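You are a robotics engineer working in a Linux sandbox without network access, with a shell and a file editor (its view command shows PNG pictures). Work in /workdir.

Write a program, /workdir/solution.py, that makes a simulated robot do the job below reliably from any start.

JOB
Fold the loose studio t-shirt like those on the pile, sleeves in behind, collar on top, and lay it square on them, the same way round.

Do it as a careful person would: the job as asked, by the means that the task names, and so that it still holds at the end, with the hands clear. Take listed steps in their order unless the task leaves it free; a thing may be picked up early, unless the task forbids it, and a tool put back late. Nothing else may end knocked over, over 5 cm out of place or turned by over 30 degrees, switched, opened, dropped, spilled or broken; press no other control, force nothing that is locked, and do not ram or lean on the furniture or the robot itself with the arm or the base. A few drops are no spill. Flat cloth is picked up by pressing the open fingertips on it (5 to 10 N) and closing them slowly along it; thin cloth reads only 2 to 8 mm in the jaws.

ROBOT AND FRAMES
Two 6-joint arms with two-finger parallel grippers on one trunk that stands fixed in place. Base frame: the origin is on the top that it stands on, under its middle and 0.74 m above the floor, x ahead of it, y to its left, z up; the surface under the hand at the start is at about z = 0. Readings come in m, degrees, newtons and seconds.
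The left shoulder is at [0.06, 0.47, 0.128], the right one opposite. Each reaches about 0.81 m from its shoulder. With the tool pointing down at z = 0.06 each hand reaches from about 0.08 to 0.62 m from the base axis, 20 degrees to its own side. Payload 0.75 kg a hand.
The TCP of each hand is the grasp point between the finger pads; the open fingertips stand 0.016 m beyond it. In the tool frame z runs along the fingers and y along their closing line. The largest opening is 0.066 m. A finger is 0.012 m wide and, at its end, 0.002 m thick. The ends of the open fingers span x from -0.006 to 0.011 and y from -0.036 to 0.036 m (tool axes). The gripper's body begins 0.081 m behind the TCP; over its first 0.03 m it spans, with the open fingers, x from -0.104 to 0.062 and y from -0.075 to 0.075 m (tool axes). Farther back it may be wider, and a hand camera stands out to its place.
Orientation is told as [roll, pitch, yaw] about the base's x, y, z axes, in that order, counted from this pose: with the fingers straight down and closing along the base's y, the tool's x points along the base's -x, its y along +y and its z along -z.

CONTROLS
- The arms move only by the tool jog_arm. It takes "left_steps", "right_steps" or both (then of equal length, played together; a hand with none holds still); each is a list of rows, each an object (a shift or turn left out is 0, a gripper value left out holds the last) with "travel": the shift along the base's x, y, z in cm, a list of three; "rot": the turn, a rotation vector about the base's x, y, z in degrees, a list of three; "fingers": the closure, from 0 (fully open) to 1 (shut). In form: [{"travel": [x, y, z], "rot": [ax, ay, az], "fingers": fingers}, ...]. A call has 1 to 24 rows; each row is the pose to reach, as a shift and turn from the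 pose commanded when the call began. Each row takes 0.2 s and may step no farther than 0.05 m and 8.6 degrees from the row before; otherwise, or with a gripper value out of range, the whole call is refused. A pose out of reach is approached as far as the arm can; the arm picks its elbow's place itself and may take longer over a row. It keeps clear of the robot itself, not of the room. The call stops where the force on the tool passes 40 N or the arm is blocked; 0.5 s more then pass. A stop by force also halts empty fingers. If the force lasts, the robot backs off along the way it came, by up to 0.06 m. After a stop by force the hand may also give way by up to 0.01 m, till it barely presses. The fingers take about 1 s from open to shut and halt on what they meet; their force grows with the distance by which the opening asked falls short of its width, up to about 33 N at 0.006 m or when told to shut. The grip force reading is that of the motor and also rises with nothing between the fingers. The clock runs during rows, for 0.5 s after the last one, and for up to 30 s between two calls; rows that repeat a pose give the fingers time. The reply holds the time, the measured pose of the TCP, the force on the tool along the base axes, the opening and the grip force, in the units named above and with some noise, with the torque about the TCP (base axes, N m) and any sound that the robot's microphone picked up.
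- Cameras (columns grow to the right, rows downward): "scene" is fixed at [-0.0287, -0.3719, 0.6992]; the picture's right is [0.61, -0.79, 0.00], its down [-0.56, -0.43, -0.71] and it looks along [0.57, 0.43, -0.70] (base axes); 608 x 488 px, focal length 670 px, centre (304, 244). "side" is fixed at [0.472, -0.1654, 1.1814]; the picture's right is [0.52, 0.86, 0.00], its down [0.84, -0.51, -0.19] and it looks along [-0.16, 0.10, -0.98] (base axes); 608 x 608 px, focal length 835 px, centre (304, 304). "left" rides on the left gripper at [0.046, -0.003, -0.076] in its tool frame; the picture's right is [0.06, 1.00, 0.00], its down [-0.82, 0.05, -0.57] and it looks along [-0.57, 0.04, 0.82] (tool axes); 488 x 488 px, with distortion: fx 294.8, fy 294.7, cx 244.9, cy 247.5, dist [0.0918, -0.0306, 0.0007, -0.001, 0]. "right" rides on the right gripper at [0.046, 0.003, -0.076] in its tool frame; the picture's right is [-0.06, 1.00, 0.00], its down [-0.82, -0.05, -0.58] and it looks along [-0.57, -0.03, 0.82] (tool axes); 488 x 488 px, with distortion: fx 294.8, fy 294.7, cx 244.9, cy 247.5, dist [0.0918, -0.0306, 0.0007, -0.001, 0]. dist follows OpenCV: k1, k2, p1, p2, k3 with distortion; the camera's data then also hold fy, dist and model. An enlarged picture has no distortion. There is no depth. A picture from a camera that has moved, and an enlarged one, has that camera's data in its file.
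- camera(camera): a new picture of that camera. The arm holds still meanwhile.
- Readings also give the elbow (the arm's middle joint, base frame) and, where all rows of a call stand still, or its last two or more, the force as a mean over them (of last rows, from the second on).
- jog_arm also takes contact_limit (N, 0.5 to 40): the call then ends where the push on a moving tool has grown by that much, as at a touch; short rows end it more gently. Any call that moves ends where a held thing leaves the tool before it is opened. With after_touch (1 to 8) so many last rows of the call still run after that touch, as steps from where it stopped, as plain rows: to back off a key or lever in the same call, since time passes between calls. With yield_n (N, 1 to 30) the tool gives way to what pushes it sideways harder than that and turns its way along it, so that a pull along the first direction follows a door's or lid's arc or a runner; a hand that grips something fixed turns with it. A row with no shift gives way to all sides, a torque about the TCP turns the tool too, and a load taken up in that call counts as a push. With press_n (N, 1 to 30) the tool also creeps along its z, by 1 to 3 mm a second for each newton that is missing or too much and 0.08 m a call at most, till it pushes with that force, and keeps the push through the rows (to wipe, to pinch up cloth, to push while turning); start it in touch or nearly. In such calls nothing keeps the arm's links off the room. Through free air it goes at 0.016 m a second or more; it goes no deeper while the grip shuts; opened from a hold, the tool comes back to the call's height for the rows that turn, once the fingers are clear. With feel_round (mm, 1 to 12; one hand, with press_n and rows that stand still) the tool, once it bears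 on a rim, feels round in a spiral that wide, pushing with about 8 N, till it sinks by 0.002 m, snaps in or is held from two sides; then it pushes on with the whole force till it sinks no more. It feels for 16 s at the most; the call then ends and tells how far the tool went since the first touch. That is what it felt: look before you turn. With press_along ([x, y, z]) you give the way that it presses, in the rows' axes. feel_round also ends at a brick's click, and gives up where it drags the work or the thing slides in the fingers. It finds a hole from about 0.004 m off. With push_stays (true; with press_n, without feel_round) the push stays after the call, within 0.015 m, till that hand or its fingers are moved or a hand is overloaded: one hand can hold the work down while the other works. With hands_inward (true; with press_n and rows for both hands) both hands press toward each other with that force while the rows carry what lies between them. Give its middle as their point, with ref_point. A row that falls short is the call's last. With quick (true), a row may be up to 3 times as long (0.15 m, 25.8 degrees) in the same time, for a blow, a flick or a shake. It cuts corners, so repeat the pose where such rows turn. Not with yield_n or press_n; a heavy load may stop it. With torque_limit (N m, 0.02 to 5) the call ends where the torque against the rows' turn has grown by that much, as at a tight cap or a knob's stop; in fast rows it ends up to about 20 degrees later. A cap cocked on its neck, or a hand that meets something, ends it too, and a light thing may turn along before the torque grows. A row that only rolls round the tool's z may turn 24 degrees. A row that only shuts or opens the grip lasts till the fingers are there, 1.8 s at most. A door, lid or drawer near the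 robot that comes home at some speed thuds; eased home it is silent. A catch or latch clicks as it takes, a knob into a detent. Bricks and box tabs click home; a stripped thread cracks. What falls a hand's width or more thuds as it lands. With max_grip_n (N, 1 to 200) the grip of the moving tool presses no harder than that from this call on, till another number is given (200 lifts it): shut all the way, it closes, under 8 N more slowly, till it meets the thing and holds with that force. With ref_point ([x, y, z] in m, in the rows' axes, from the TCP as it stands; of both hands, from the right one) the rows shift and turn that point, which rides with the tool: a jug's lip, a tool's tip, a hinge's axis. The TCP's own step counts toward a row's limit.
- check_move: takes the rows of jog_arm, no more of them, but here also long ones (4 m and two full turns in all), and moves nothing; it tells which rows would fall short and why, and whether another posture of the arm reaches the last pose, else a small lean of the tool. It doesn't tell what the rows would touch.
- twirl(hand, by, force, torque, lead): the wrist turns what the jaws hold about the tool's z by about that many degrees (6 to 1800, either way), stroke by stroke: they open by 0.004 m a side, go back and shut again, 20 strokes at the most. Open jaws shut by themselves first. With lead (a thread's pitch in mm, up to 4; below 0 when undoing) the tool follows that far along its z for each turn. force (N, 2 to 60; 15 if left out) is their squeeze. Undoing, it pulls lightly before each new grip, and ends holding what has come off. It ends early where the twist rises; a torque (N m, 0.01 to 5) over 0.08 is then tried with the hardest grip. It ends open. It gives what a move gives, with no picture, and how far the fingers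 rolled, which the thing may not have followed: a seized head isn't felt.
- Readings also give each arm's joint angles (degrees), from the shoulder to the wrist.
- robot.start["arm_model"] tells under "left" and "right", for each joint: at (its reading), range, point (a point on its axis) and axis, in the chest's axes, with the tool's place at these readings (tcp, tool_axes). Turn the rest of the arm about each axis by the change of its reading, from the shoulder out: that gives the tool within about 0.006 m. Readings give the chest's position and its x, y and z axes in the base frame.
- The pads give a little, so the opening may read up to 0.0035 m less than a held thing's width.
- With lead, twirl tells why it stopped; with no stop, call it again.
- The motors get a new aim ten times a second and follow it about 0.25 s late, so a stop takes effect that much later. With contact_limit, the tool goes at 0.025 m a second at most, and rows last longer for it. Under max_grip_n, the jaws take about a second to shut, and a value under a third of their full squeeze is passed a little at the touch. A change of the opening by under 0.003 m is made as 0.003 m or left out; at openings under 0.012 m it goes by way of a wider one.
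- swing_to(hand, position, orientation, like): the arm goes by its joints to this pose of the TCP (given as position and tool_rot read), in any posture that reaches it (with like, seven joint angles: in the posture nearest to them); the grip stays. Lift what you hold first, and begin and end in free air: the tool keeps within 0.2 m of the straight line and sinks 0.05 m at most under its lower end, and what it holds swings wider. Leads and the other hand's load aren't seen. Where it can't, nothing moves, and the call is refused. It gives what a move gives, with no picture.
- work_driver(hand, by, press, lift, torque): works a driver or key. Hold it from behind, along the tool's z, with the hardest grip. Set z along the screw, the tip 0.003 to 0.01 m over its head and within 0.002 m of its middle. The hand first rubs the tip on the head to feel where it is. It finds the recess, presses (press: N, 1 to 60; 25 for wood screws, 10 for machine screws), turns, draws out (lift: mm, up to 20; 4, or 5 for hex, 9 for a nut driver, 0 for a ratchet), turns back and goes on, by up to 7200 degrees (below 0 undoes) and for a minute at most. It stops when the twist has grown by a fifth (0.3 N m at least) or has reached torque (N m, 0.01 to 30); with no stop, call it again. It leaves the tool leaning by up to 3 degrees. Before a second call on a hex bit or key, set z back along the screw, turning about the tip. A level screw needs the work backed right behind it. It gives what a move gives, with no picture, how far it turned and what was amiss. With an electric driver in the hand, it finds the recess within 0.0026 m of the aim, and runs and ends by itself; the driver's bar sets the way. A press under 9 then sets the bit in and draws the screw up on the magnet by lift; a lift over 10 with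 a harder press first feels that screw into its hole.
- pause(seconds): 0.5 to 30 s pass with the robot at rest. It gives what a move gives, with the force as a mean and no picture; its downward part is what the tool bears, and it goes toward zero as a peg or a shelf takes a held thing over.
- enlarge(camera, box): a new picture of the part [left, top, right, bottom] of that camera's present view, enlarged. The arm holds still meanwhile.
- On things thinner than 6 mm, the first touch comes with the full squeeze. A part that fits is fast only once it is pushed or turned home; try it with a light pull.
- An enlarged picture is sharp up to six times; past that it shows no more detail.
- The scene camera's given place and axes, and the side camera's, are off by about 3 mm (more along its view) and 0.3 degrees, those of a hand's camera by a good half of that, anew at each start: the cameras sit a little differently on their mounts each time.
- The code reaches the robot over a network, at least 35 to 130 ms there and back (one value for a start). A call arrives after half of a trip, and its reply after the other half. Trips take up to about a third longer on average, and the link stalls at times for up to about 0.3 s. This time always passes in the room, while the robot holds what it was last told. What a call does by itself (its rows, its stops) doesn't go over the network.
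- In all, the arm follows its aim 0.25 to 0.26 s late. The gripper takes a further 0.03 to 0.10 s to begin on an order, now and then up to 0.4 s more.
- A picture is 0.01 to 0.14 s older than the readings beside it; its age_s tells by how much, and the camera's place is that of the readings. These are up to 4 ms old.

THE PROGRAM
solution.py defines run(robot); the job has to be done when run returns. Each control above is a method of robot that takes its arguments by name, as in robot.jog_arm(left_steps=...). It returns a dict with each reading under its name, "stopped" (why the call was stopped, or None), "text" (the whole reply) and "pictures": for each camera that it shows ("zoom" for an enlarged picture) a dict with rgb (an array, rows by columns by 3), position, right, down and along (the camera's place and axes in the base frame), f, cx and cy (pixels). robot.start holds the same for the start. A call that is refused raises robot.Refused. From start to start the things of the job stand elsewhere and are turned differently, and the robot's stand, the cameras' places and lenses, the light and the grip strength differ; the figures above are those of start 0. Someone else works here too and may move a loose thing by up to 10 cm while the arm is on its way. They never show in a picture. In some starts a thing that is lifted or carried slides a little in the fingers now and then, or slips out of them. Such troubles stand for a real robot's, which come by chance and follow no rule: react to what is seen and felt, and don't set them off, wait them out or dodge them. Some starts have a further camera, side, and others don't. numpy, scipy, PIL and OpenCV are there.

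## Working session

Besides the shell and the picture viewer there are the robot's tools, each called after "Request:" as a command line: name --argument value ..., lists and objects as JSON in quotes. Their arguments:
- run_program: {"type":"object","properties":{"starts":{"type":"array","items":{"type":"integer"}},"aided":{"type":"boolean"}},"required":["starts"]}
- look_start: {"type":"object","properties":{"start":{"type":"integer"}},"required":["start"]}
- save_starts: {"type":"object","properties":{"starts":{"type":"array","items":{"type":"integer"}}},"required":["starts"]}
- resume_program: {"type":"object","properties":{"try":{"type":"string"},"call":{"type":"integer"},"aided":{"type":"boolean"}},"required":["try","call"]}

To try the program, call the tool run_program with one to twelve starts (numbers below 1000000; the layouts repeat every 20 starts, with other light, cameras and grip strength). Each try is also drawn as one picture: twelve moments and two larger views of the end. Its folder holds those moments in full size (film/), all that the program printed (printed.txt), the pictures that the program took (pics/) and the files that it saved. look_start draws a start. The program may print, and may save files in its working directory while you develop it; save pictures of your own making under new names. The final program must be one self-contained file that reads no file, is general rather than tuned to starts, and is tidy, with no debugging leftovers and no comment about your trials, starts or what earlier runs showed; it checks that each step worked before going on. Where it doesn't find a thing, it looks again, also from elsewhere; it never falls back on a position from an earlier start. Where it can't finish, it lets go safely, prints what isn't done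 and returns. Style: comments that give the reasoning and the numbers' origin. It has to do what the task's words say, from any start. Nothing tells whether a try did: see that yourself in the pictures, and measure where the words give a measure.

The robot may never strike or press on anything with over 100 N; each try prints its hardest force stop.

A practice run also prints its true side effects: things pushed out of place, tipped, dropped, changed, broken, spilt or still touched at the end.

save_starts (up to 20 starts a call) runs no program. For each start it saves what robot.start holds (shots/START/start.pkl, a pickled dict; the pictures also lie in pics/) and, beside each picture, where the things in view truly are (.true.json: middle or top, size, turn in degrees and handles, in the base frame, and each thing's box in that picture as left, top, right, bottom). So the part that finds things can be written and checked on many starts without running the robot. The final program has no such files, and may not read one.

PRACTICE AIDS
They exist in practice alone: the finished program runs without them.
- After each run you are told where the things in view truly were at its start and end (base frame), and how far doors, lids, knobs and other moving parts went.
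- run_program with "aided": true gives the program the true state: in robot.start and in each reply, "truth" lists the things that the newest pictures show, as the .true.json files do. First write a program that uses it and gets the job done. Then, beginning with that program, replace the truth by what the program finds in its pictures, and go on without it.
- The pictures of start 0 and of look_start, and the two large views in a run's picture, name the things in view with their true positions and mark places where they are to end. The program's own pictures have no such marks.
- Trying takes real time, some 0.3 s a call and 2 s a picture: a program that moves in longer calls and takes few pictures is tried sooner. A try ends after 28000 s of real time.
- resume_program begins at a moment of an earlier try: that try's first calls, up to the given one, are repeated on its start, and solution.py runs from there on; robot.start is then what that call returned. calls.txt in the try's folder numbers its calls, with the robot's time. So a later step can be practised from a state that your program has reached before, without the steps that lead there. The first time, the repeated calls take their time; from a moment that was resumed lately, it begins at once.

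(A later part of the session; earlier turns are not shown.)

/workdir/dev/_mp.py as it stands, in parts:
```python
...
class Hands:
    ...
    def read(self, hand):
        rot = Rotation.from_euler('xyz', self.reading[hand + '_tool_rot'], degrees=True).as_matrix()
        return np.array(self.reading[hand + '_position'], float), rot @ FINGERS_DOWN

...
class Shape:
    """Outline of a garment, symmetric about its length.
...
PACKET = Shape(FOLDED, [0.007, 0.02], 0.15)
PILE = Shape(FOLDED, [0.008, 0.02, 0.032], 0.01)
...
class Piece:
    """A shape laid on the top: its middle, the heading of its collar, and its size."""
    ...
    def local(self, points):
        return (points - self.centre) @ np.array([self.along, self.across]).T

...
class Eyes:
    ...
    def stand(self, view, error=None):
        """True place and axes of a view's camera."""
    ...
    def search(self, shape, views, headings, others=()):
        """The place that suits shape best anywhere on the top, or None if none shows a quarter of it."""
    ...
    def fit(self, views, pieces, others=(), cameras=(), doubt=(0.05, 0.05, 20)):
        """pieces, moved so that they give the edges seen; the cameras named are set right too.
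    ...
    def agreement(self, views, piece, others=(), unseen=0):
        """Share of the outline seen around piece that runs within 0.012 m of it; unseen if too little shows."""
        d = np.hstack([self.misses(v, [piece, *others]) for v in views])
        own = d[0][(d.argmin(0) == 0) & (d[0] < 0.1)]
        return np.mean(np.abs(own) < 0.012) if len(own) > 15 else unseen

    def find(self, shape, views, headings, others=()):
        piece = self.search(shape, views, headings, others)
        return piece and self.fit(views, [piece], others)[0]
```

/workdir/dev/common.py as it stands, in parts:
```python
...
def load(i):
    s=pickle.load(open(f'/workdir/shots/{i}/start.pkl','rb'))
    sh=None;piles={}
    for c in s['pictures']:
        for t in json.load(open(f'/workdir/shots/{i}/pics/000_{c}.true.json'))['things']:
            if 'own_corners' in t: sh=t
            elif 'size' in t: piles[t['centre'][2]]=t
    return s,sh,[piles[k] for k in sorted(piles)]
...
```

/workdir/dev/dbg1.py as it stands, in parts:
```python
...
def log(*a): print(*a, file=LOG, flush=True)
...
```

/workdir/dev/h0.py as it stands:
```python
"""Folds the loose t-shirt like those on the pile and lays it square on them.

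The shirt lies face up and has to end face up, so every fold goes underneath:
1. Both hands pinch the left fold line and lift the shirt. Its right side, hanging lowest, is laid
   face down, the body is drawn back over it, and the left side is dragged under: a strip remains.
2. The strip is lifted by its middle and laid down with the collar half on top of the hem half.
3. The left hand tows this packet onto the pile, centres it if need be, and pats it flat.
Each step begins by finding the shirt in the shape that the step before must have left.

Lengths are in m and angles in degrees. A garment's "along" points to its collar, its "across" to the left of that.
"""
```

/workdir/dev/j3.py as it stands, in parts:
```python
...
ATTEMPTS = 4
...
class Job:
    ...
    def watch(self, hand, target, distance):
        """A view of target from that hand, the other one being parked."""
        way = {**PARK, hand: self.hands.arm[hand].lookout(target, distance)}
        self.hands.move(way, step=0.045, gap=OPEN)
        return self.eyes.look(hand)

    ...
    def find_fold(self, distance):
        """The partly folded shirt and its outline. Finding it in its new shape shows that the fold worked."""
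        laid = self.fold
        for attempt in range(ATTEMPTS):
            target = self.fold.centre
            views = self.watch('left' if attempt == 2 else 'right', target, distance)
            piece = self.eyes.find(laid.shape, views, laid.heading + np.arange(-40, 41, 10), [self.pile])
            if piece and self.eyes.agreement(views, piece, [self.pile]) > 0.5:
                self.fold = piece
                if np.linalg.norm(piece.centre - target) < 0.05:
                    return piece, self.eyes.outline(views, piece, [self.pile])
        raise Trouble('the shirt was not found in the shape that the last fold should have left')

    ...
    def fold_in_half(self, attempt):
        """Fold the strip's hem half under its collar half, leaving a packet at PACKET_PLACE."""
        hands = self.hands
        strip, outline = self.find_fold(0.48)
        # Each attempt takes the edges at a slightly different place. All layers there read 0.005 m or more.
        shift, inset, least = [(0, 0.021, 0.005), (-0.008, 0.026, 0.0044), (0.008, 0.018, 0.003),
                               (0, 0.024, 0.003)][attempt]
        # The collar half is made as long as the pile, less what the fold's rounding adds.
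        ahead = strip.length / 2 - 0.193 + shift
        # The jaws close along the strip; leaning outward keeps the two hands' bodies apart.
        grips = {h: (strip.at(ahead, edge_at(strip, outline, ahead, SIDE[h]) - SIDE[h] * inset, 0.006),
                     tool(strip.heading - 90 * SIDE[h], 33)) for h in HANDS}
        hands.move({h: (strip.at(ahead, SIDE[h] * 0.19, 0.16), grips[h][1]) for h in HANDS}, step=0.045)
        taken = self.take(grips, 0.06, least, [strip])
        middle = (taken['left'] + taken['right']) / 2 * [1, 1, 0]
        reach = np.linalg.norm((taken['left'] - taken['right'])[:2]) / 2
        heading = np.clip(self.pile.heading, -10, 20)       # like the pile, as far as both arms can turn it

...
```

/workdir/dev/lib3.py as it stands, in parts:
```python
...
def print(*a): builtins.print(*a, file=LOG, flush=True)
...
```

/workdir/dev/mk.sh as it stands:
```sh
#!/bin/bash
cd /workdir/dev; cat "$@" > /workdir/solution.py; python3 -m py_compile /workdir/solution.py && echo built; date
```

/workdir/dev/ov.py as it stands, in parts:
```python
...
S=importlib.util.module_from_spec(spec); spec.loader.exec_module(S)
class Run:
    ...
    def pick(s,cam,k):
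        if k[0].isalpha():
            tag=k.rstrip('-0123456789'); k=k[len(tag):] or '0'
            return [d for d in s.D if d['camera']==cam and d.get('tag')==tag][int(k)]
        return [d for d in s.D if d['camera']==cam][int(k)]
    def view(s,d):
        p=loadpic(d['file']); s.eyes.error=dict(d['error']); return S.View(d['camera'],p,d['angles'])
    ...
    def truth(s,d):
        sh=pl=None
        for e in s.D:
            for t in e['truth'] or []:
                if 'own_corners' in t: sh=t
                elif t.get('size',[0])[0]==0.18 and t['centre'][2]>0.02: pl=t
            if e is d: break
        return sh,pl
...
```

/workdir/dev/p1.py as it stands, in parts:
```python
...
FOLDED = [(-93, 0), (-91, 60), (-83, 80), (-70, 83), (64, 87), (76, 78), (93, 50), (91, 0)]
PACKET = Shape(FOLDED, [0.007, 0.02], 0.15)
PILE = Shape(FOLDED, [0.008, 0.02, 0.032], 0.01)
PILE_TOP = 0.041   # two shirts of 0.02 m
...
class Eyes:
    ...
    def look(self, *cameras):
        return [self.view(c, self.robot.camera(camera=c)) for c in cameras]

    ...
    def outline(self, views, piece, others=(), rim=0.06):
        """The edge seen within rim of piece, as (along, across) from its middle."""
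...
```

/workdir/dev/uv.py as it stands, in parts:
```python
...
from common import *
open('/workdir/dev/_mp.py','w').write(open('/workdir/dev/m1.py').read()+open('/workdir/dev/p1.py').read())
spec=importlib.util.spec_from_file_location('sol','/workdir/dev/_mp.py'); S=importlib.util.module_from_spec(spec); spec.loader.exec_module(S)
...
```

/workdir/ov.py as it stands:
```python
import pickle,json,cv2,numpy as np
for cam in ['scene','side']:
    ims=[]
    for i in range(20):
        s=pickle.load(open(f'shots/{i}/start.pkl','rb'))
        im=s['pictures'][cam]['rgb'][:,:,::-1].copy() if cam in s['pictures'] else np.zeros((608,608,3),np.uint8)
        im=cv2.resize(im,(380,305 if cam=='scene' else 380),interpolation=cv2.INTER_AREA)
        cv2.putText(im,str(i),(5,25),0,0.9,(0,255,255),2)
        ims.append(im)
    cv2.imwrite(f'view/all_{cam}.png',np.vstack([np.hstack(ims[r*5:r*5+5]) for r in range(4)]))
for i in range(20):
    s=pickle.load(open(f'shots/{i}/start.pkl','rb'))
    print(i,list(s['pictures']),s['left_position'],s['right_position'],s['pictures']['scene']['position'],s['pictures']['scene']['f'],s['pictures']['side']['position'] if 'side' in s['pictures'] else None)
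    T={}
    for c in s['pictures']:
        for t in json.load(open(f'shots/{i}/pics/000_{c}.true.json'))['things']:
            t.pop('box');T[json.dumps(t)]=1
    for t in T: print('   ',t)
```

```bash
cd /workdir/dev; cat > fs.py <<'EOF'
# final place in the true pile frame
import re,sys,glob,numpy as np
rows=[]
for run in sys.argv[1:]:
    for f in sorted(glob.glob(f'/workdir/runs/{run}_start*/log.txt')):
        F=[l for l in open(f) if 'in true pile frame' in l]
        if not F: continue
        l=F[-1]; b=np.array(re.findall(r'-?\d+',l.split('box')[1].split('own')[0]),int).reshape(4,2)
        n=np.array(re.findall(r'-?\d+',l.split('neck')[1]),int); st=int(f.split('start')[1].split('/')[0])
        b=b[np.argsort(b[:,0])]; bk=b[:2][np.argsort(-b[:2,1])]; fr=b[2:][np.argsort(-b[2:,1])]
        rows.append([st%20,*n,*bk.ravel(),*fr.ravel(),st])
r=np.array(rows); r=r[np.argsort(r[:,0],kind='stable')]
print('lay neck | back L, back R, front L, front R')
for k in np.unique(r[:,0]): print(k,len(r[r[:,0]==k]),r[r[:,0]==k][:,1:-1].mean(0).round().astype(int))
print('mean',r[:,1:-1].mean(0).round(),'\nsd  ',r[:,1:-1].std(0).round(),'\nmin ',r[:,1:-1].min(0),'\nmax ',r[:,1:-1].max(0))
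EOF
python3 fs.py 031 032 033 036
```

```text
lay neck | back L, back R, front L, front R
0 4 [ 89  -3 -93  75 -99 -66  75  84  90 -78]
1 1 [ 86  23 -96  76 -89 -88  88  74  85 -71]
2 7 [ 95   8 -93  79 -94 -80  73  93  75 -97]
4 1 [ 96   6 -86  82 -90 -65  92  80  90 -70]
5 2 [  87   -6  -86   84 -100  -70   78   83   76  -86]
6 7 [106   5 -74  91 -86 -67  95  90  90 -88]
7 1 [ 100  -13  -89   79 -100  -67   83   90   88  -88]
8 1 [  93    1  -89   82 -104  -74   77   96   60 -100]
9 4 [ 82   7 -88  74 -94 -78  74  79  74 -89]
10 1 [ 88   8 -95  77 -94 -70  85  82  86 -66]
11 1 [ 91  15 -94  82 -90 -73  73 102  85 -90]
12 5 [ 95   8 -87  78 -95 -74  81  95  74 -94]
13 5 [ 85  10 -95  77 -96 -73  82  74  67 -97]
14 4 [ 87  24 -96  83 -92 -63  80  91  80 -70]
15 1 [ 86   6 -90  76 -94 -77  66  88  73 -92]
18 1 [ 97   8 -94  72 -93 -74  79  92  99 -57]
19 1 [ 85  -1 -94  72 -95 -69  79  84  74 -86]
mean [ 92.   7. -89.  80. -94. -72.  81.  87.  79. -87.] 
sd   [ 8. 11.  9.  8.  6.  8. 10. 11. 12. 13.] 
min  [  78  -19 -112   57 -104  -92   55   58   56 -108] 
max  [110  40 -68 101 -75 -46 106 109 105 -57]
```

```bash
cd /workdir/dev; for s in 031_start1106 031_start1126 032_start1206 032_start1226 033_start1306 033_start1326 036_start1406 033_start1319 036_start1405; do echo "== $s"; grep -A30 '^P ' ../runs/$s/log.txt | grep -E '^(pile|pinch|   tips|    pile|t=)' | sed -E 's/ right .*//' | awk '/^pile/||/tips/||/    pile/{print; next} /^t=/{a[++n]=$0} END{print a[8]; print a[9]}' | cut -c1-210; done; python3 - <<'EOF'
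import re,glob,numpy as np
R={}
for f in glob.glob('/workdir/runs/03[1-6]_start*/log.txt')+glob.glob('/workdir/runs/02[6-8]_start*/log.txt'):
    st=int(f.split('start')[1].split('/')[0]); P=[l for l in open(f) if l.startswith('pile (') and 'err' in l]
    if len(P)>1: R.setdefault(st%20,[]).append([float(x) for x in re.findall(r'-?[\d.]+',P[-1].split('err')[1])])
for k in sorted(R): print(k,len(R[k]),np.mean(R[k],0).round(1),np.std(R[k],0).round(1))
EOF
```

```text
== 031_start1106
pile (153 266) 8.0 L 182 W 172 err [5 0] -1.0
   tips [ 1 -4  0]
    pile err [5 0] -1.0 truly moved [0 0] 0 in true pile frame: top 91 box [74 98][-78  90][-89 -70][ 85 -84] own [86 78][ 87 -26][46 29][ 47 -23] neck [95 11]
    pile err [5 0] -1.0 truly moved [0 0] 0 in true pile frame: top 80 box [ 75 104][-79  91][-89 -70][ 85 -85] own [88 80][ 87 -26][46 28][ 47 -23] neck [96 11]
t=91.5 left [128 318  70] err=[-1  2 -1] w=0.05 q=[ 64. -13. 135.   1.  79.  74.]
t=92.4 left [128 318 120] err=[ 0  2 -2] w=0.05 q=[ 65. -13. 126.   1.  94.  74.]
== 031_start1126
pile (153 264) 7.7 L 181 W 172 err [ 5 -2] -1.3
   tips [ 1 -4  0]
    pile err [ 5 -2] -1.3 truly moved [0 0] 0 in true pile frame: top 94 box [92 88][-79  85][-88 -71][105 -77] own [67 44][ 75 -32][38 37][ 60 -36] neck [107   3]
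    pile err [ 5 -2] -1.3 truly moved [0 0] 0 in true pile frame: top 81 box [97 89][-80  87][-88 -71][105 -77] own [67 44][ 74 -32][38 39][ 60 -36] neck [107   3]
t=89.2 left [130 315  70] err=[ 0  2 -1] w=0.05 q=[ 65. -13. 135.   1.  79.  74.]
t=90.1 left [130 315 120] err=[-1  3 -1] w=0.05 q=[ 65. -13. 126.   1.  94.  74.]
== 032_start1206
pile (152 267) 7.5 L 181 W 172 err [4 1] -1.5
   tips [ 0 -3  1]
    pile err [4 1] -1.5 truly moved [0 0] 0 in true pile frame: top 97 box [95 78][-73  87][-85 -63][ 89 -91] own [77 63][ 81 -26][46 36][ 47 -41] neck [102   2]
    pile err [4 1] -1.5 truly moved [0 0] 0 in true pile frame: top 80 box [99 77][-70  94][-86 -62][ 89 -92] own [79 62][ 81 -26][46 36][ 47 -41] neck [103   1]
t=97.5 left [127 318  70] err=[ 2  2 -1] w=0.05 q=[ 64. -13. 135.   1.  79.  74.]
t=98.6 left [127 318 120] err=[ 1  3 -1] w=0.05 q=[ 65. -13. 126.   0.  95.  74.]
== 032_start1226
pile (158 269) 6.8 L 181 W 173 err [11  3] -2.2
   tips [ 1 -2  4]
    pile err [11  3] -2.2 truly moved [0 0] 0 in true pile frame: top 81 box [ 96 102][-73 101][-83 -63][ 87 -93] own [87 59][ 75 -57][62  2][ 50 -17] neck [113  25]
    pile err [11  3] -2.2 truly moved [0 0] 0 in true pile frame: top 73 box [100 104][-75 101][-88 -65][ 86 -95] own [88 60][ 75 -57][62  2][ 50 -17] neck [110  25]
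t=103.8 left [127 337  68] err=[2 0 1] w=0.066 q=[ 62. -12. 137.   1.  82.  70.]
t=105.5 left [120 351  75] err=[ 1 -1  1] w=0.066 q=[ 62. -12. 137.   1.  85.  70.]
== 033_start1306
pile (159 274) 7.7 L 183 W 174 err [12  7] -1.3
   tips [-1 -5  9]
    pile err [12  7] -1.3 truly moved [0 0] 0 in true pile frame: top 87 box [95 86][-66  82][-75 -66][ 99 -78] own [94 44][ 88 -26][67 41][ 61 -47] neck [110  -2]
    pile err [12  7] -1.3 truly moved [0 0] 0 in true pile frame: top 74 box [106  80][-70  82][-76 -66][ 96 -83] own [94 43][ 88 -25][67 42][ 61 -48] neck [110  -3]
t=103.5 left [138 317  70] err=[ 1  2 -6] w=0.0497 q=[ 61. -11. 135.   1.  77.  71.]
t=104.6 left [138 317 120] err=[-1  3 -2] w=0.0497 q=[ 62. -11. 126.   1.  94.  72.]
== 033_start1326
pile (159 274) 6.7 L 181 W 174 err [12  7] -2.3
   tips [-1 -2  9]
    pile err [12  7] -2.3 truly moved [0 0] 0 in true pile frame: top 90 box [90 86][-68  92][-90 -63][ 70 -93] own [92 23][ 84 -33][48 42][ 57 -30] neck [105   5]
    pile err [12  7] -2.3 truly moved [0 0] 0 in true pile frame: top 73 box [95 86][-74  92][-90 -64][ 70 -93] own [92 24][ 84 -32][48 43][ 56 -30] neck [105   5]
t=97.7 left [136 324  70] err=[ 0  1 -2] w=0.0502 q=[ 61. -12. 135.   1.  79.  69.]
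t=98.6 left [136 324 120] err=[ 0  4 -2] w=0.0502 q=[ 61. -12. 126.   1.  94.  69.]
== 036_start1406
pile (155 271) 7.0 L 181 W 173 err [8 5] -2.0
   tips [ 2 -7  5]
    pile err [8 5] -2.0 truly moved [0 0] 0 in true pile frame: top 93 box [86 87][-66  85][-84 -71][ 97 -88] own [67 25][ 79 -31][39 37][ 67 -32] neck [109  -4]
    pile err [8 5] -2.0 truly moved [0 0] 0 in true pile frame: top 80 box [91 87][-69  88][-86 -70][ 97 -88] own [68 27][ 79 -31][38 38][ 67 -32] neck [109  -4]
t=115.1 left [132 322  70] err=[ 0 -4  0] w=0.0504 q=[ 63. -11. 134.   1.  80.  71.]
t=116.1 left [132 322 120] err=[ 0 -2 -3] w=0.0504 q=[ 63. -10. 125.   1.  95.  71.]
== 033_start1319
pile (289 263) 5.6 L 185 W 171 err [-10   2] -0.4
   tips [-2 -5  4]
    pile err [-10   2] -0.4 truly moved [0 0] 0 in true pile frame: top 91 box [77 80][-91  71][-95 -69][ 77 -88] own [68 61][ 76 -50][38 36][ 40 -48] neck [86 -3]
    pile err [-10   2] -0.4 truly moved [0 0] 0 in true pile frame: top 79 box [79 84][-94  72][-95 -69][ 74 -86] own [69 63][ 75 -51][37 40][ 40 -48] neck [85 -1]
t=114.5 left [285 314  70] err=[ 1 -2  0] w=0.0504 q=[ 32. -10. 130.   5.  56.  33.]
t=115.5 left [285 314 120] err=[ 0  1 -2] w=0.0504 q=[ 32. -11. 121.   4.  70.  34.]
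== 036_start1405
pile (241 258) 3.3 L 185 W 172 err [-7 -3] -0.7
   tips [-1 -5  7]
    pile err [-7 -3] -0.7 truly moved [0 0] 0 in true pile frame: top 89 box [77 75][-87  81][-100  -70][ 77 -84] own [76 38][ 83 -34][21 44][ 23 -56] neck [83 -8]
    pile err [-7 -3] -0.7 truly moved [0 0] 0 in true pile frame: top 76 box [80 77][-88  82][-101  -70][ 77 -83] own [77 38][ 83 -34][21 49][ 23 -56] neck [84 -7]
t=106.4 left [230 305  70] err=[-1  1 -4] w=0.0499 q=[ 41. -12. 133.   4.  64.  47.]
t=107.3 left [230 305 120] err=[-1  3 -4] w=0.0499 q=[ 41. -12. 123.   4.  80.  48.]
0 6 [-4.3 -1.3 -0.4] [2.2 3.1 0.1]
1 2 [-7.5 -2.  -0.1] [2.5 0.  0.1]
2 9 [-8.7 -2.1  0.1] [3.1 2.7 0.2]
3 1 [-5.  -4.   0.3] [0. 0. 0.]
4 2 [-2.   2.5 -0.4] [3.  0.5 0.2]
5 5 [-4.2  0.  -0.7] [1.7 3.7 0.2]
6 10 [ 7.7  3.3 -1.6] [3.2 4.2 0.4]
7 3 [-1.  -1.7 -0.1] [1.6 0.5 0.4]
8 2 [-7.  -1.   0.4] [2. 1. 0.]
9 7 [-5.6  2.4  0.1] [2.7 2.6 0.2]
10 3 [-5.7  6.3  0.2] [1.2 1.2 0.1]
11 3 [0.3 2.  0.4] [3.3 1.6 0.3]
12 7 [-7.4  4.4 -0.5] [1.9 2.9 0.2]
13 8 [-7.5 -1.  -0.3] [2.8 1.3 0.2]
14 5 [-4.4  2.6 -0.7] [1.6 1.4 0.1]
15 2 [-7. -1.  0.] [1.  1.  0.2]
16 1 [ 0.   2.  -0.4] [0. 0. 0.]
17 1 [-3.  -2.  -0.2] [0. 0. 0.]
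18 3 [-3.3  4.   0. ] [0.5 1.6 0.2]
19 3 [-7.7  3.7 -0.4] [2.1 1.2 0.1]
```

```bash
cd /workdir/dev; cat > pf.py <<'EOF'
import sys,glob,re
from ov import *
from multiprocessing import Pool
VAR={'now':[0.008,0.02,0.032],'hi':[0.008,0.024,0.04],'lo':[0.003,0.014,0.026],'wide':[0.002,0.02,0.04],'mid':[0.014,0.02,0.026],'up':[0.016,0.026,0.036]}
def one(d):
    pre,st=re.match(r'.*/(\d+)_start(\d+)',d).groups()
    try:
        R=Run(pre,st); dr=R.pick('left','find_pile-1'); dp=R.pick('right','packet0')
    except (IndexError,AssertionError): return None
    sh,pl=R.truth(dr); pl=pl or load(int(st)%20)[2][-1]
    T=S.Piece(S.PILE,[*pl['centre'][:2],(pl['yaw']+180)%180-90,*S.PILE.size])
    v=R.view(dr); E=R.eyes; pk=S.Piece(S.PACKET,[*sh['centre'][:2],0,*S.PACKET.size])
    out=[int(st)%20,*(1000*T.local(E.stand(v)[0][None])[0]),1000*E.stand(v)[0][2]]
    for lv in VAR.values():
        shp=S.Shape(S.FOLDED,lv,0.01); p=E.fit([v],[S.Piece(shp,T.values)],[pk])[0]; out+=list(1000*T.local(p.centre[None])[0])
    return out
if __name__=='__main__':
  ds=[d for r in sys.argv[1:] for d in sorted(glob.glob(f'/workdir/runs/{r}_start*'))]
  with Pool(4) as P: r=np.array([x for x in P.map(one,ds) if x])
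  np.set_printoptions(linewidth=200,suppress=True); print('lay n cam',list(VAR))
  for k in np.unique(r[:,0]): print(int(k),(r[:,0]==k).sum(),r[r[:,0]==k][:,1:].mean(0).round().astype(int))
  print('mean',r[:,4:].mean(0).round(1),'\nsd',r[:,4:].std(0).round(1))
EOF
OMP_NUM_THREADS=1 python3 pf.py 027 031 032 033 036; python3 - <<'EOF'
import sys; sys.path.insert(0,'/workdir/dev')
from ov import *
ims=[]
for pre,s in (('033','1306'),('036','1406'),('033','1319'),('036','1404')):
    R=Run(pre,s); ims.append(cv2.imread(R.pick('left','find_pile-1')['file']))
cv2.imwrite('/workdir/view/m.png',np.hstack(ims))
EOF
```

```text
lay n cam ['now', 'hi', 'lo', 'wide', 'mid', 'up']
0 4 [ -8  -8 424  -5   0  -5   0  -5   0  -5   0  -5   0  -5   0]
1 1 [-11 -10 422 -10  -2 -10  -2 -10  -3 -10  -2 -10  -3 -10  -2]
2 8 [ -8 -12 424  -8  -2  -8  -2  -8  -2  -8  -2  -8  -2  -8  -2]
4 1 [-13   0 416  -4   2  -5   3  -4   3  -5   3  -4   3  -5   3]
5 3 [-10  -8 423  -5  -1  -5  -1  -5  -1  -5  -1  -5  -1  -5  -1]
6 8 [-193  -58  353    8    3   11    4    8    3   13    4    4    3    7    3]
7 1 [-94  52 405  -3  -2  -3  -1  -3  -2  -3   0  -3  -1  -3  -1]
8 2 [ -93 -145  382   -7   -1   -6    0   -7   -1   -7    0   -7   -3   -7   -2]
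9 5 [-13 -10 422  -6   3  -6   4  -6   3  -6   4  -6   3  -6   4]
10 2 [  7   4 422  -5   6  -5   7  -5   7  -5   7  -5   7  -5   7]
11 2 [ -2  -6 422   2   3   2   3   1   3   2   3   1   3   1   3]
12 5 [-13   1 424  -7   4  -7   4  -7   4  -7   4  -7   4  -7   4]
13 6 [-10  -9 422  -6  -1  -6  -1  -6  -1  -6  -1  -6  -1  -6  -1]
14 5 [ -5   2 424  -4   3  -4   3  -4   3  -4   3  -4   3  -4   3]
15 1 [ -4  -9 424  -6   0  -6  -1  -7  -2  -6  -1  -7  -2  -6   0]
16 1 [ -3  -6 426   0   2   0   2   0   2   0   2   0   2   0   2]
18 2 [ -6  -7 423  -3   3  -3   4  -3   3  -3   4  -3   3  -3   3]
19 2 [-13  -2 424  -9   4  -9   4  -9   3  -9   4  -9   3  -9   4]
mean [-3.9  1.4 -3.4  1.7 -4.   1.4 -3.1  1.7 -4.5  1.3 -4.1  1.5] 
sd [5.8 3.3 6.6 3.3 5.7 3.3 7.3 3.3 4.7 3.3 5.3 3.3]
```

View /workdir/view/m.png

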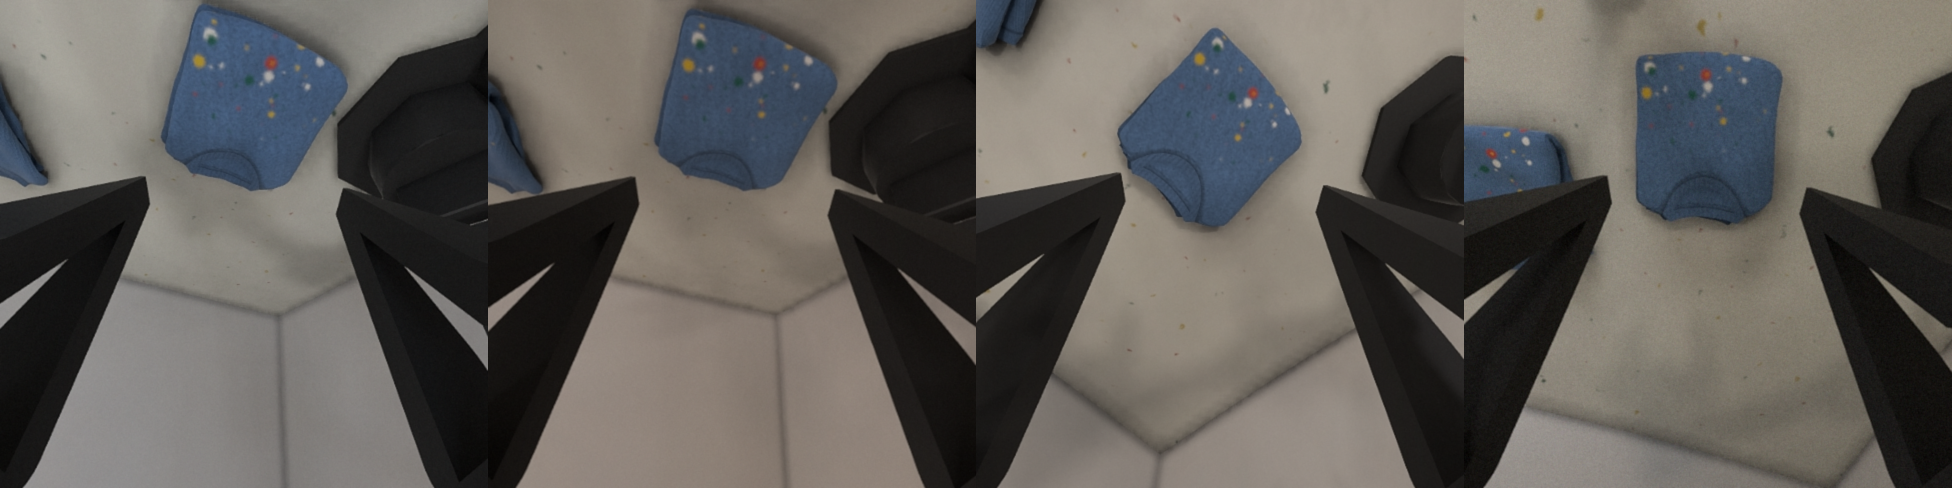

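```bash
cd /workdir/dev; python3 - <<'EOF'
s=open('pf.py').read()
s=s.replace(s[s.index('VAR='):s.index('\n',s.index('VAR='))],"VAR={'now':[0.008,0.02,0.032],'mid':[0.014,0.026],'n':[0.016,0.024],'one':[0.02],'n2':[0.018,0.028]}")
s=s.replace("out+=list(1000*T.local(p.centre[None])[0])","out+=[1000*T.local(p.centre[None])[0][0],100*E.agreement([v],p,[pk]),100*E.agreement(fx,p,[pk2],unseen=1)]")
s=s.replace("    out=[int(st)","    i=[k for k,e in enumerate(R.D) if e is dr][0]; fx=[R.view(e) for e in R.D[i+1:i+3]]; pk2=E.find(S.PACKET,[R.view(dp)],np.arange(-40,41,10),[T])\n    out=[int(st)")
s=s.replace("'\\nsd'","'\\nmin',r[:,4:].min(0).round(1),'\\nsd'")
open('pf2.py','w').write(s)
EOF
OMP_NUM_THREADS=1 python3 pf2.py 027 031 032 033 036
```

```text
lay n cam ['now', 'mid', 'n', 'one', 'n2']
0 4 [ -8  -8 424  -5  99  95  -5 100  95  -5 100  95  -5 100  97  -5 100  97]
1 1 [-11 -10 422 -10 100  86 -10 100  89 -10 100  89 -10 100  91 -10 100  91]
2 8 [ -8 -12 424  -8  99  89  -8 100  89  -8 100  86  -8 100  77  -8  99  92]
4 1 [-13   0 416  -4  99  95  -4 100  95  -4 100  95  -4 100  90  -4 100  95]
5 3 [-10  -8 423  -5 100  98  -5  99  98  -5 100  98  -5 100  98  -5  99  96]
6 8 [-193  -58  353    8   97   75    4  100   94    3  100   95    0  100   93    3  100   93]
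7 1 [-94  52 405  -3  95  72  -3  97  86  -3  98  86  -4  97 100  -3  97 100]
8 2 [ -93 -145  382   -7   97   95   -7   97   99   -7   97   99   -8   95   87   -7   97   99]
9 5 [-13 -10 422  -6  99  85  -6  99  86  -6 100  87  -6 100  83  -6 100  87]
10 2 [  7   4 422  -5 100  92  -5 100  92  -5 100  95  -5 100  84  -5 100  96]
11 2 [ -2  -6 422   2  99  75   1  99  81   1  99  77   1  99  62   1  99  85]
12 5 [-13   1 424  -7 100  80  -7 100  87  -7 100  85  -7 100  77  -7 100  89]
13 6 [-10  -9 422  -6 100  91  -6 100  93  -6 100  94  -6 100  91  -6 100  93]
14 5 [ -5   2 424  -4 100  94  -4 100  94  -4 100  94  -4 100  94  -4 100  94]
15 1 [ -4  -9 424  -6 100  94  -7  98  92  -7  98  90  -7  98  90  -6  98  92]
16 1 [ -3  -6 426   0 100  82   0 100  82   0  99  82  -1  98  79   0  99  86]
18 2 [ -6  -7 423  -3  99  94  -3  99  94  -3  99  95  -4 100  94  -3 100  94]
19 2 [-13  -2 424  -9  99  89  -9  99  89  -9  99  90  -9 100  93  -9  99  90]
mean [-3.9 99.  87.1 -4.5 99.5 91.3 -4.7 99.5 91.  -5.1 99.5 87.4 -4.6 99.4 92.4] 
min [-11.5  91.1  52.6 -11.3  96.5  52.6 -11.2  96.8  52.6 -11.4  94.7  47.2 -11.6  96.5  57.9] 
sd [ 5.8  1.6 12.2  4.6  0.9  8.8  4.3  0.8  9.7  3.8  1.1 13.4  4.4  0.9  7.7]
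```

```bash
cd /workdir/dev; cat > hs.py <<'EOF'
import re,sys,glob,numpy as np,itertools
ints=lambda s:np.array(re.findall(r'-?\d+',s),int)
R=[]
for run in sys.argv[1:]:
  for f in sorted(glob.glob(f'/workdir/runs/{run}_start*/log.txt')):
    L=open(f).read().split('\n'); st=f.split('start')[1].split('/')[0]
    try: iS=[i for i,l in enumerate(L) if l.startswith('S ')][0]; iP=[i for i,l in enumerate(L) if l.startswith('P ')][0]
    except IndexError: continue
    m=re.match(r'\s+\((-?\d+) (-?\d+)\) (-?[\d.]+)',L[iS+1]); c=np.array([float(m[1]),float(m[2])]); hd=np.radians(float(m[3])); u=np.array([np.cos(hd),np.sin(hd)]); v=np.array([-u[1],u[0]])
    s=ints(L[iS+1].split('own')[1]); p=ints(L[iP+1].split('own')[1]); top=int(re.search(r'top (\d+)',L[iP+1])[1])
    ip=[i for i in range(iS,iP) if L[i].startswith('pinch')][-1]; w=[float(a)*1000 for a in L[ip].split()[1:]]
    T=[l for l in L[ip:iP] if l.startswith('t=')]
    g=[ints(T[0].split(h)[1].split('err')[0]) for h in('left','right')]; a=[(x[:2]-c)@u for x in g]
    tp=[ints(T[1].split(h)[1].split('err')[0]) for h in('left','right')]; d=tp[0]-tp[1]; yaw=np.degrees(np.arctan2(-d[0],d[1]))
    tips=ints(L[ip+1])
    R.append(dict(st=st,E=run>'030',pR=p[5]-p[9],pL=p[7]-p[9],top=top,sR=s[5]-s[9],sL=s[7]-s[9],sRx=s[8]-s[4],sLx=s[8]-s[6],yaw=yaw,wL=w[0],wR=w[1],nR=s[8]-a[1],nL=s[8]-a[0],hR=a[1]-s[2],hL=a[0]-s[0],W=int(L[iS].split()[2]),yR=(g[1][:2]-c)@v-s[9],yL=(g[0][:2]-c)@v-s[9],zR=tips[5],zL=tips[2],shd=float(m[3]),dt=float(T[2].split()[0][2:])-float(T[1].split()[0][2:])))
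R=[r for r in R if r['dt']<4 and r['pR']<90]
F=[k for k in R[0] if k not in('st','pR','pL','top')]
print(len(R))
for tgt in('pR','pL','top'):
    y=np.array([r[tgt] for r in R],float); out=[]
    for n in (0,1,2,3):
      for c in itertools.combinations(F,n):
        A=np.array([[1]+[r[k] for k in c] for r in R],float)
        H=A@np.linalg.pinv(A); e=(y-H@y)/(1-np.diag(H)); out.append((float(e.std().round(1)),c,np.linalg.lstsq(A,y,rcond=None)[0].round(2)[1:]))
    print(tgt,y.mean().round(),out[0][0])
    for n,k in((1,4),(2,2),(3,2)):
        for o in sorted([o for o in out if len(o[1])==n],key=lambda o:o[0])[:k]: print('   ',*o)
EOF
python3 hs.py 026 027 028 031 032 033 036
```

```text
79
pR 21.0 24.3
    17.4 ('yR',) [2.47]
    17.6 ('sR',) [1.55]
    22.0 ('hR',) [1.76]
    22.3 ('W',) [-2.1]
    16.0 ('sR', 'yaw') [1.52 0.69]
    16.2 ('hR', 'yR') [1.13 2.22]
    15.8 ('sR', 'sLx', 'yaw') [ 1.47 -0.48  0.72]
    15.8 ('yaw', 'hR', 'yR') [0.43 1.11 2.08]
pL -49.0 15.7
    14.2 ('nL',) [1.37]
    14.3 ('nR',) [1.21]
    14.3 ('yL',) [1.15]
    14.7 ('hL',) [-1.04]
    13.5 ('nL', 'yL') [1.05 0.84]
    13.6 ('nR', 'yL') [0.91 0.87]
    13.4 ('nL', 'yL', 'zR') [1.17 0.95 0.98]
    13.5 ('sL', 'nL', 'yL') [0.27 1.13 0.75]
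top 41.0 4.3
    3.8 ('E',) [-4.2]
    4.3 ('sR',) [-0.08]
    4.3 ('sL',) [-0.06]
    4.3 ('sRx',) [-0.13]
    3.6 ('E', 'W') [-4.89  0.26]
    3.7 ('E', 'sR') [-4.36 -0.1 ]
    3.6 ('E', 'sR', 'W') [-4.81 -0.05  0.2 ]
    3.6 ('E', 'sRx', 'W') [-4.72 -0.05  0.28]
```

```bash
cd /workdir/dev; cp p1.py p2.py; python3 - <<'EOF'
def edit(f,*pairs):
    s=open(f).read()
    for a,b in pairs:
        assert s.count(a)==1,(a,s.count(a)); s=s.replace(a,b)
    open(f,'w').write(s)
edit('p2.py',("PILE = Shape(FOLDED, [0.008, 0.02, 0.032], 0.01)","PILE = Shape(FOLDED, [0.018, 0.028], 0.01)"))
edit('j3.py',("""        laid = self.fold
        for attempt in range(ATTEMPTS):
            target = self.fold.centre
            views = self.watch('left' if attempt == 2 else 'right', target, distance)
            piece = self.eyes.find(laid.shape, views, laid.heading + np.arange(-40, 41, 10), [self.pile])
            if piece and self.eyes.agreement(views, piece, [self.pile]) > 0.5:
                self.fold = piece
                if np.linalg.norm(piece.centre - target) < 0.05:
                    return piece, self.eyes.outline(views, piece, [self.pile])
""","""        eyes, laid = self.eyes, self.fold
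        for _ in range(ATTEMPTS):
            target = self.fold.centre
            # The errors of several views largely cancel in the fit; the outline is taken from the steepest.
            views = self.watch('left', target, distance) + eyes.look(*eyes.fixed)
            steep = self.watch('right', target, distance)
            piece = eyes.find(laid.shape, views + steep, laid.heading + np.arange(-40, 41, 10), [self.pile])
            if piece and eyes.agreement(steep, piece, [self.pile]) > 0.5:
                self.fold = piece
                if np.linalg.norm(piece.centre - target) < 0.05:
                    return piece, eyes.outline(steep, piece, [self.pile])
"""),
("""        # The collar half is made as long as the pile, less what the fold's rounding adds.
        ahead = strip.length / 2 - 0.193 + shift
""","""        # The collar half is made a little the longer one, so that it covers the hem.
        ahead = shift - 0.004
"""))
EOF
sed -i "s#dev/m1.py#dev/m2.py#; s#dev/p1.py#dev/p2.py#" ov.py uv.py
./mk.sh h0.py m2.py p2.py j3.py dbg1.py; cat fake2.py | head -70; OMP_NUM_THREADS=1 python3 fake2.py $(seq 0 19) 2>&1 | tail -40
```

```text
built
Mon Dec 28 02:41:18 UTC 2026
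# smoke test with an ideal kinematic robot and perception replaced by expected places
import sys, numpy as np, os, importlib.util
sys.path.insert(0,'/workdir/dev'); from common import load, frame
os.makedirs('/tmp/fk',exist_ok=True); os.chdir('/tmp/fk')
spec=importlib.util.spec_from_file_location('sol','/workdir/solution.py'); S=importlib.util.module_from_spec(spec); spec.loader.exec_module(S)
from scipy.spatial.transform import Rotation
S.say=S.log
class Fake:
    class Refused(Exception): pass
    def __init__(s,i):
        st,s.sh,s.pl=load(i); s.i=i; s.start=st; s.r=dict(st); s.r['text']=''; s.r['stopped']=None
        b=S.Hands(s); s.arm=b.arm; s.cmd=dict(b.sent); s.q={h:b.angles(h) for h in S.HANDS}; s.warn={}
        for h in S.HANDS: s.r[h+'_grip_width']=0.006
    def note(s,k,*a):
        if k not in s.warn: s.warn[k]=1; print('  ',s.i,*k,*a)
    def jog_arm(s,left_steps=None,right_steps=None,**kw):
        s.r=dict(s.r); n=len(left_steps or right_steps); t=int(s.r['clock']//10*10); assert n<=24
        base=dict(s.cmd)
        for k in range(n):
            for h,rows in (('left',left_steps),('right',right_steps)):
                if not rows: continue
                w=rows[k]; p0,r0=base[h]; lp,lr=s.cmd[h]
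                p=p0+np.array(w['travel'])/100; r=S.turn(w['rot'])@r0
                assert np.linalg.norm(p-lp)<=0.05 and np.linalg.norm(S.turn_between(lr,r))<=8.6
                q0=s.q[h]; s.q[h]=q=s.arm[h].follow(s.q[h],p,r)
                if abs(q-q0).max()>26 or abs(q[5])>165 or abs(q[3])>165 or abs(q[4])<10 or abs(q[4])>123 or q[1]<-19: s.note(('joint',h,t),p.round(3),q.round())
                if np.linalg.norm(s.arm[h].chain(s.q[h])[0]-p)>0.003: s.note(('far',h,t),p)
                el=s.arm[h].chain(q)[2][2]
                if abs(el[1])>0.53: s.note(('elbow',h,t),el.round(3))
                s.cmd[h]=(p,r); s.r[h+'_position']=p; s.r[h+'_tool_rot']=Rotation.from_matrix(r@S.FINGERS_DOWN).as_euler('xyz',degrees=True)
                a=np.array(s.r[h+'_joint angles'],float); a[s.arm[h].joints]=s.q[h]; s.r[h+'_joint angles']=a
            pts={}
            for h in S.HANDS:
                p,r=s.cmd[h]; P=s.arm[h].chain(s.q[h])[2]
                pts[h]=np.array([p+r@[x,y,z] for x in (-0.05,0.062) for y in (-0.075,0,0.075) for z in (-0.081,-0.13)]+[p+r@[0,y,0.016] for y in (-0.035,0.035)]+[P[2]+(P[4]-P[2])*k for k in (0.3,0.6,0.8,1)])
            d=np.linalg.norm(pts['left'][:,None]-pts['right'][None],axis=2).min()
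            if d<0.06: s.note(('close',t),round(d,3),s.cmd['left'][0].round(3),s.cmd['right'][0].round(3))
            for h in S.HANDS:
                if np.hypot(*pts[h][:,:2].T).min()<0.058: s.note(('trunk',h,t),s.cmd[h][0].round(3))
        s.r['clock']+=0.2*n+0.5
        return s.r
def bn(g,j,sh):
    global shirt
    rec=[]; lg=j.let_go; j.let_go=lambda gap,*w:(rec.append(w[0]['right'][0]-j.taken['right'][0]),lg(gap,*w)); r=g(j,sh); del j.let_go
    if r: d=rec[0][:2]; d=d*(1+0.01/np.linalg.norm(d)); shirt=S.Piece(S.FLAT,sh.values+[*d,0,0,0]); print('   drawn',d.round(3),round(sh.heading))
    return r
for i in sys.argv[1:]:
    f=Fake(int(i)%20); o,u,v=frame(f.sh); t=f.pl[-1]
    shirt=S.Piece(S.FLAT,[*(o+0.1995*u),S.heading_of(u),*S.FLAT.size]); pile=S.Piece(S.PILE,[*t['centre'][:2],(t['yaw']+180)%180-90,*S.PILE.size])
    E=S.Eyes; E.look=lambda e,*c:[]; E.aim=lambda *a:0; E.outline=lambda e,v,p,*a,**k:np.array([[u,w] for u in np.linspace(-0.09,0.09,20) for w in (-0.085,0.085)])+([0,0.025*(-1)**(int(i)//20)] if p.shape is S.STACK else 0); E.agreement=lambda *a,**k:1; E.fit=lambda e,v,p,*a,**k:p
    E.printed=lambda e,v,p:-0.06*S.axes(p.heading+25)[0]
    def search(e,shape,views,hs,others=()):
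        if shape is S.FLAT: return shirt
        if shape is S.PILE: return pile
        return S.Piece(shape,[*(S.STRIP_PLACE if shape is S.STRIP else S.PACKET_PLACE+[0.02,0,0])[:2],np.mean(hs),*shape.size])
    E.search=search
    S.vary=(lambda v:(lambda k:v(int(i))))(getattr(S,"vary0",None) or S.__dict__.setdefault("vary0",S.vary)) if hasattr(S,"vary") else None
    S.Job.bring_nearer=(lambda g:(lambda j,sh:bn(g,j,sh)))(S.__dict__.setdefault('bn0',S.Job.bring_nearer))
    S.run(f); print(i,round(f.r['clock']))
   drawn [-0.019  0.067] 17
   0 close 20 0.053 [ 0.239 -0.011  0.202] [ 0.489 -0.071  0.245]
0 120
1 100
2 106
3 100
4 100
5 101
   6 trunk left 0 [0.06  0.148 0.271]
6 108
   drawn [-0.019  0.067] 7
7 119
8 105
   drawn [-0.012  0.038] 11
9 122
   drawn [-0.012  0.038] 9
10 121
   drawn [-0.013  0.038] 4
11 120
   drawn [-0.011  0.054] 6
12 119
   drawn [-0.011  0.038] 2
13 121
14 101
15 105
16 103
17 103
   drawn [-0.015  0.037] 4
18 119
   drawn [-0.014  0.038] 5
19 119
```

```bash
cd /workdir/dev; python3 - <<'EOF'
s=open('j3.py').read()
a="""            if piece and eyes.agreement(steep, piece, [self.pile]) > 0.5:
                self.fold = piece
                if np.linalg.norm(piece.centre - target) < 0.05:
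                    return piece, eyes.outline(steep, piece, [self.pile])
"""
b="""            if piece is None:
                continue
            self.fold = piece
            if np.linalg.norm(piece.centre - target) < 0.05 and eyes.agreement(steep, piece, [self.pile]) > 0.5:
                return piece, eyes.outline(steep, piece, [self.pile])
"""
assert a in s; open('j3.py','w').write(s.replace(a,b))
EOF
./mk.sh h0.py m2.py p2.py j3.py dbg1.py; OMP_NUM_THREADS=1 python3 fake2.py 3 2>&1 | tail
```

```text
built
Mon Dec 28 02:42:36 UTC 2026
3 100
```

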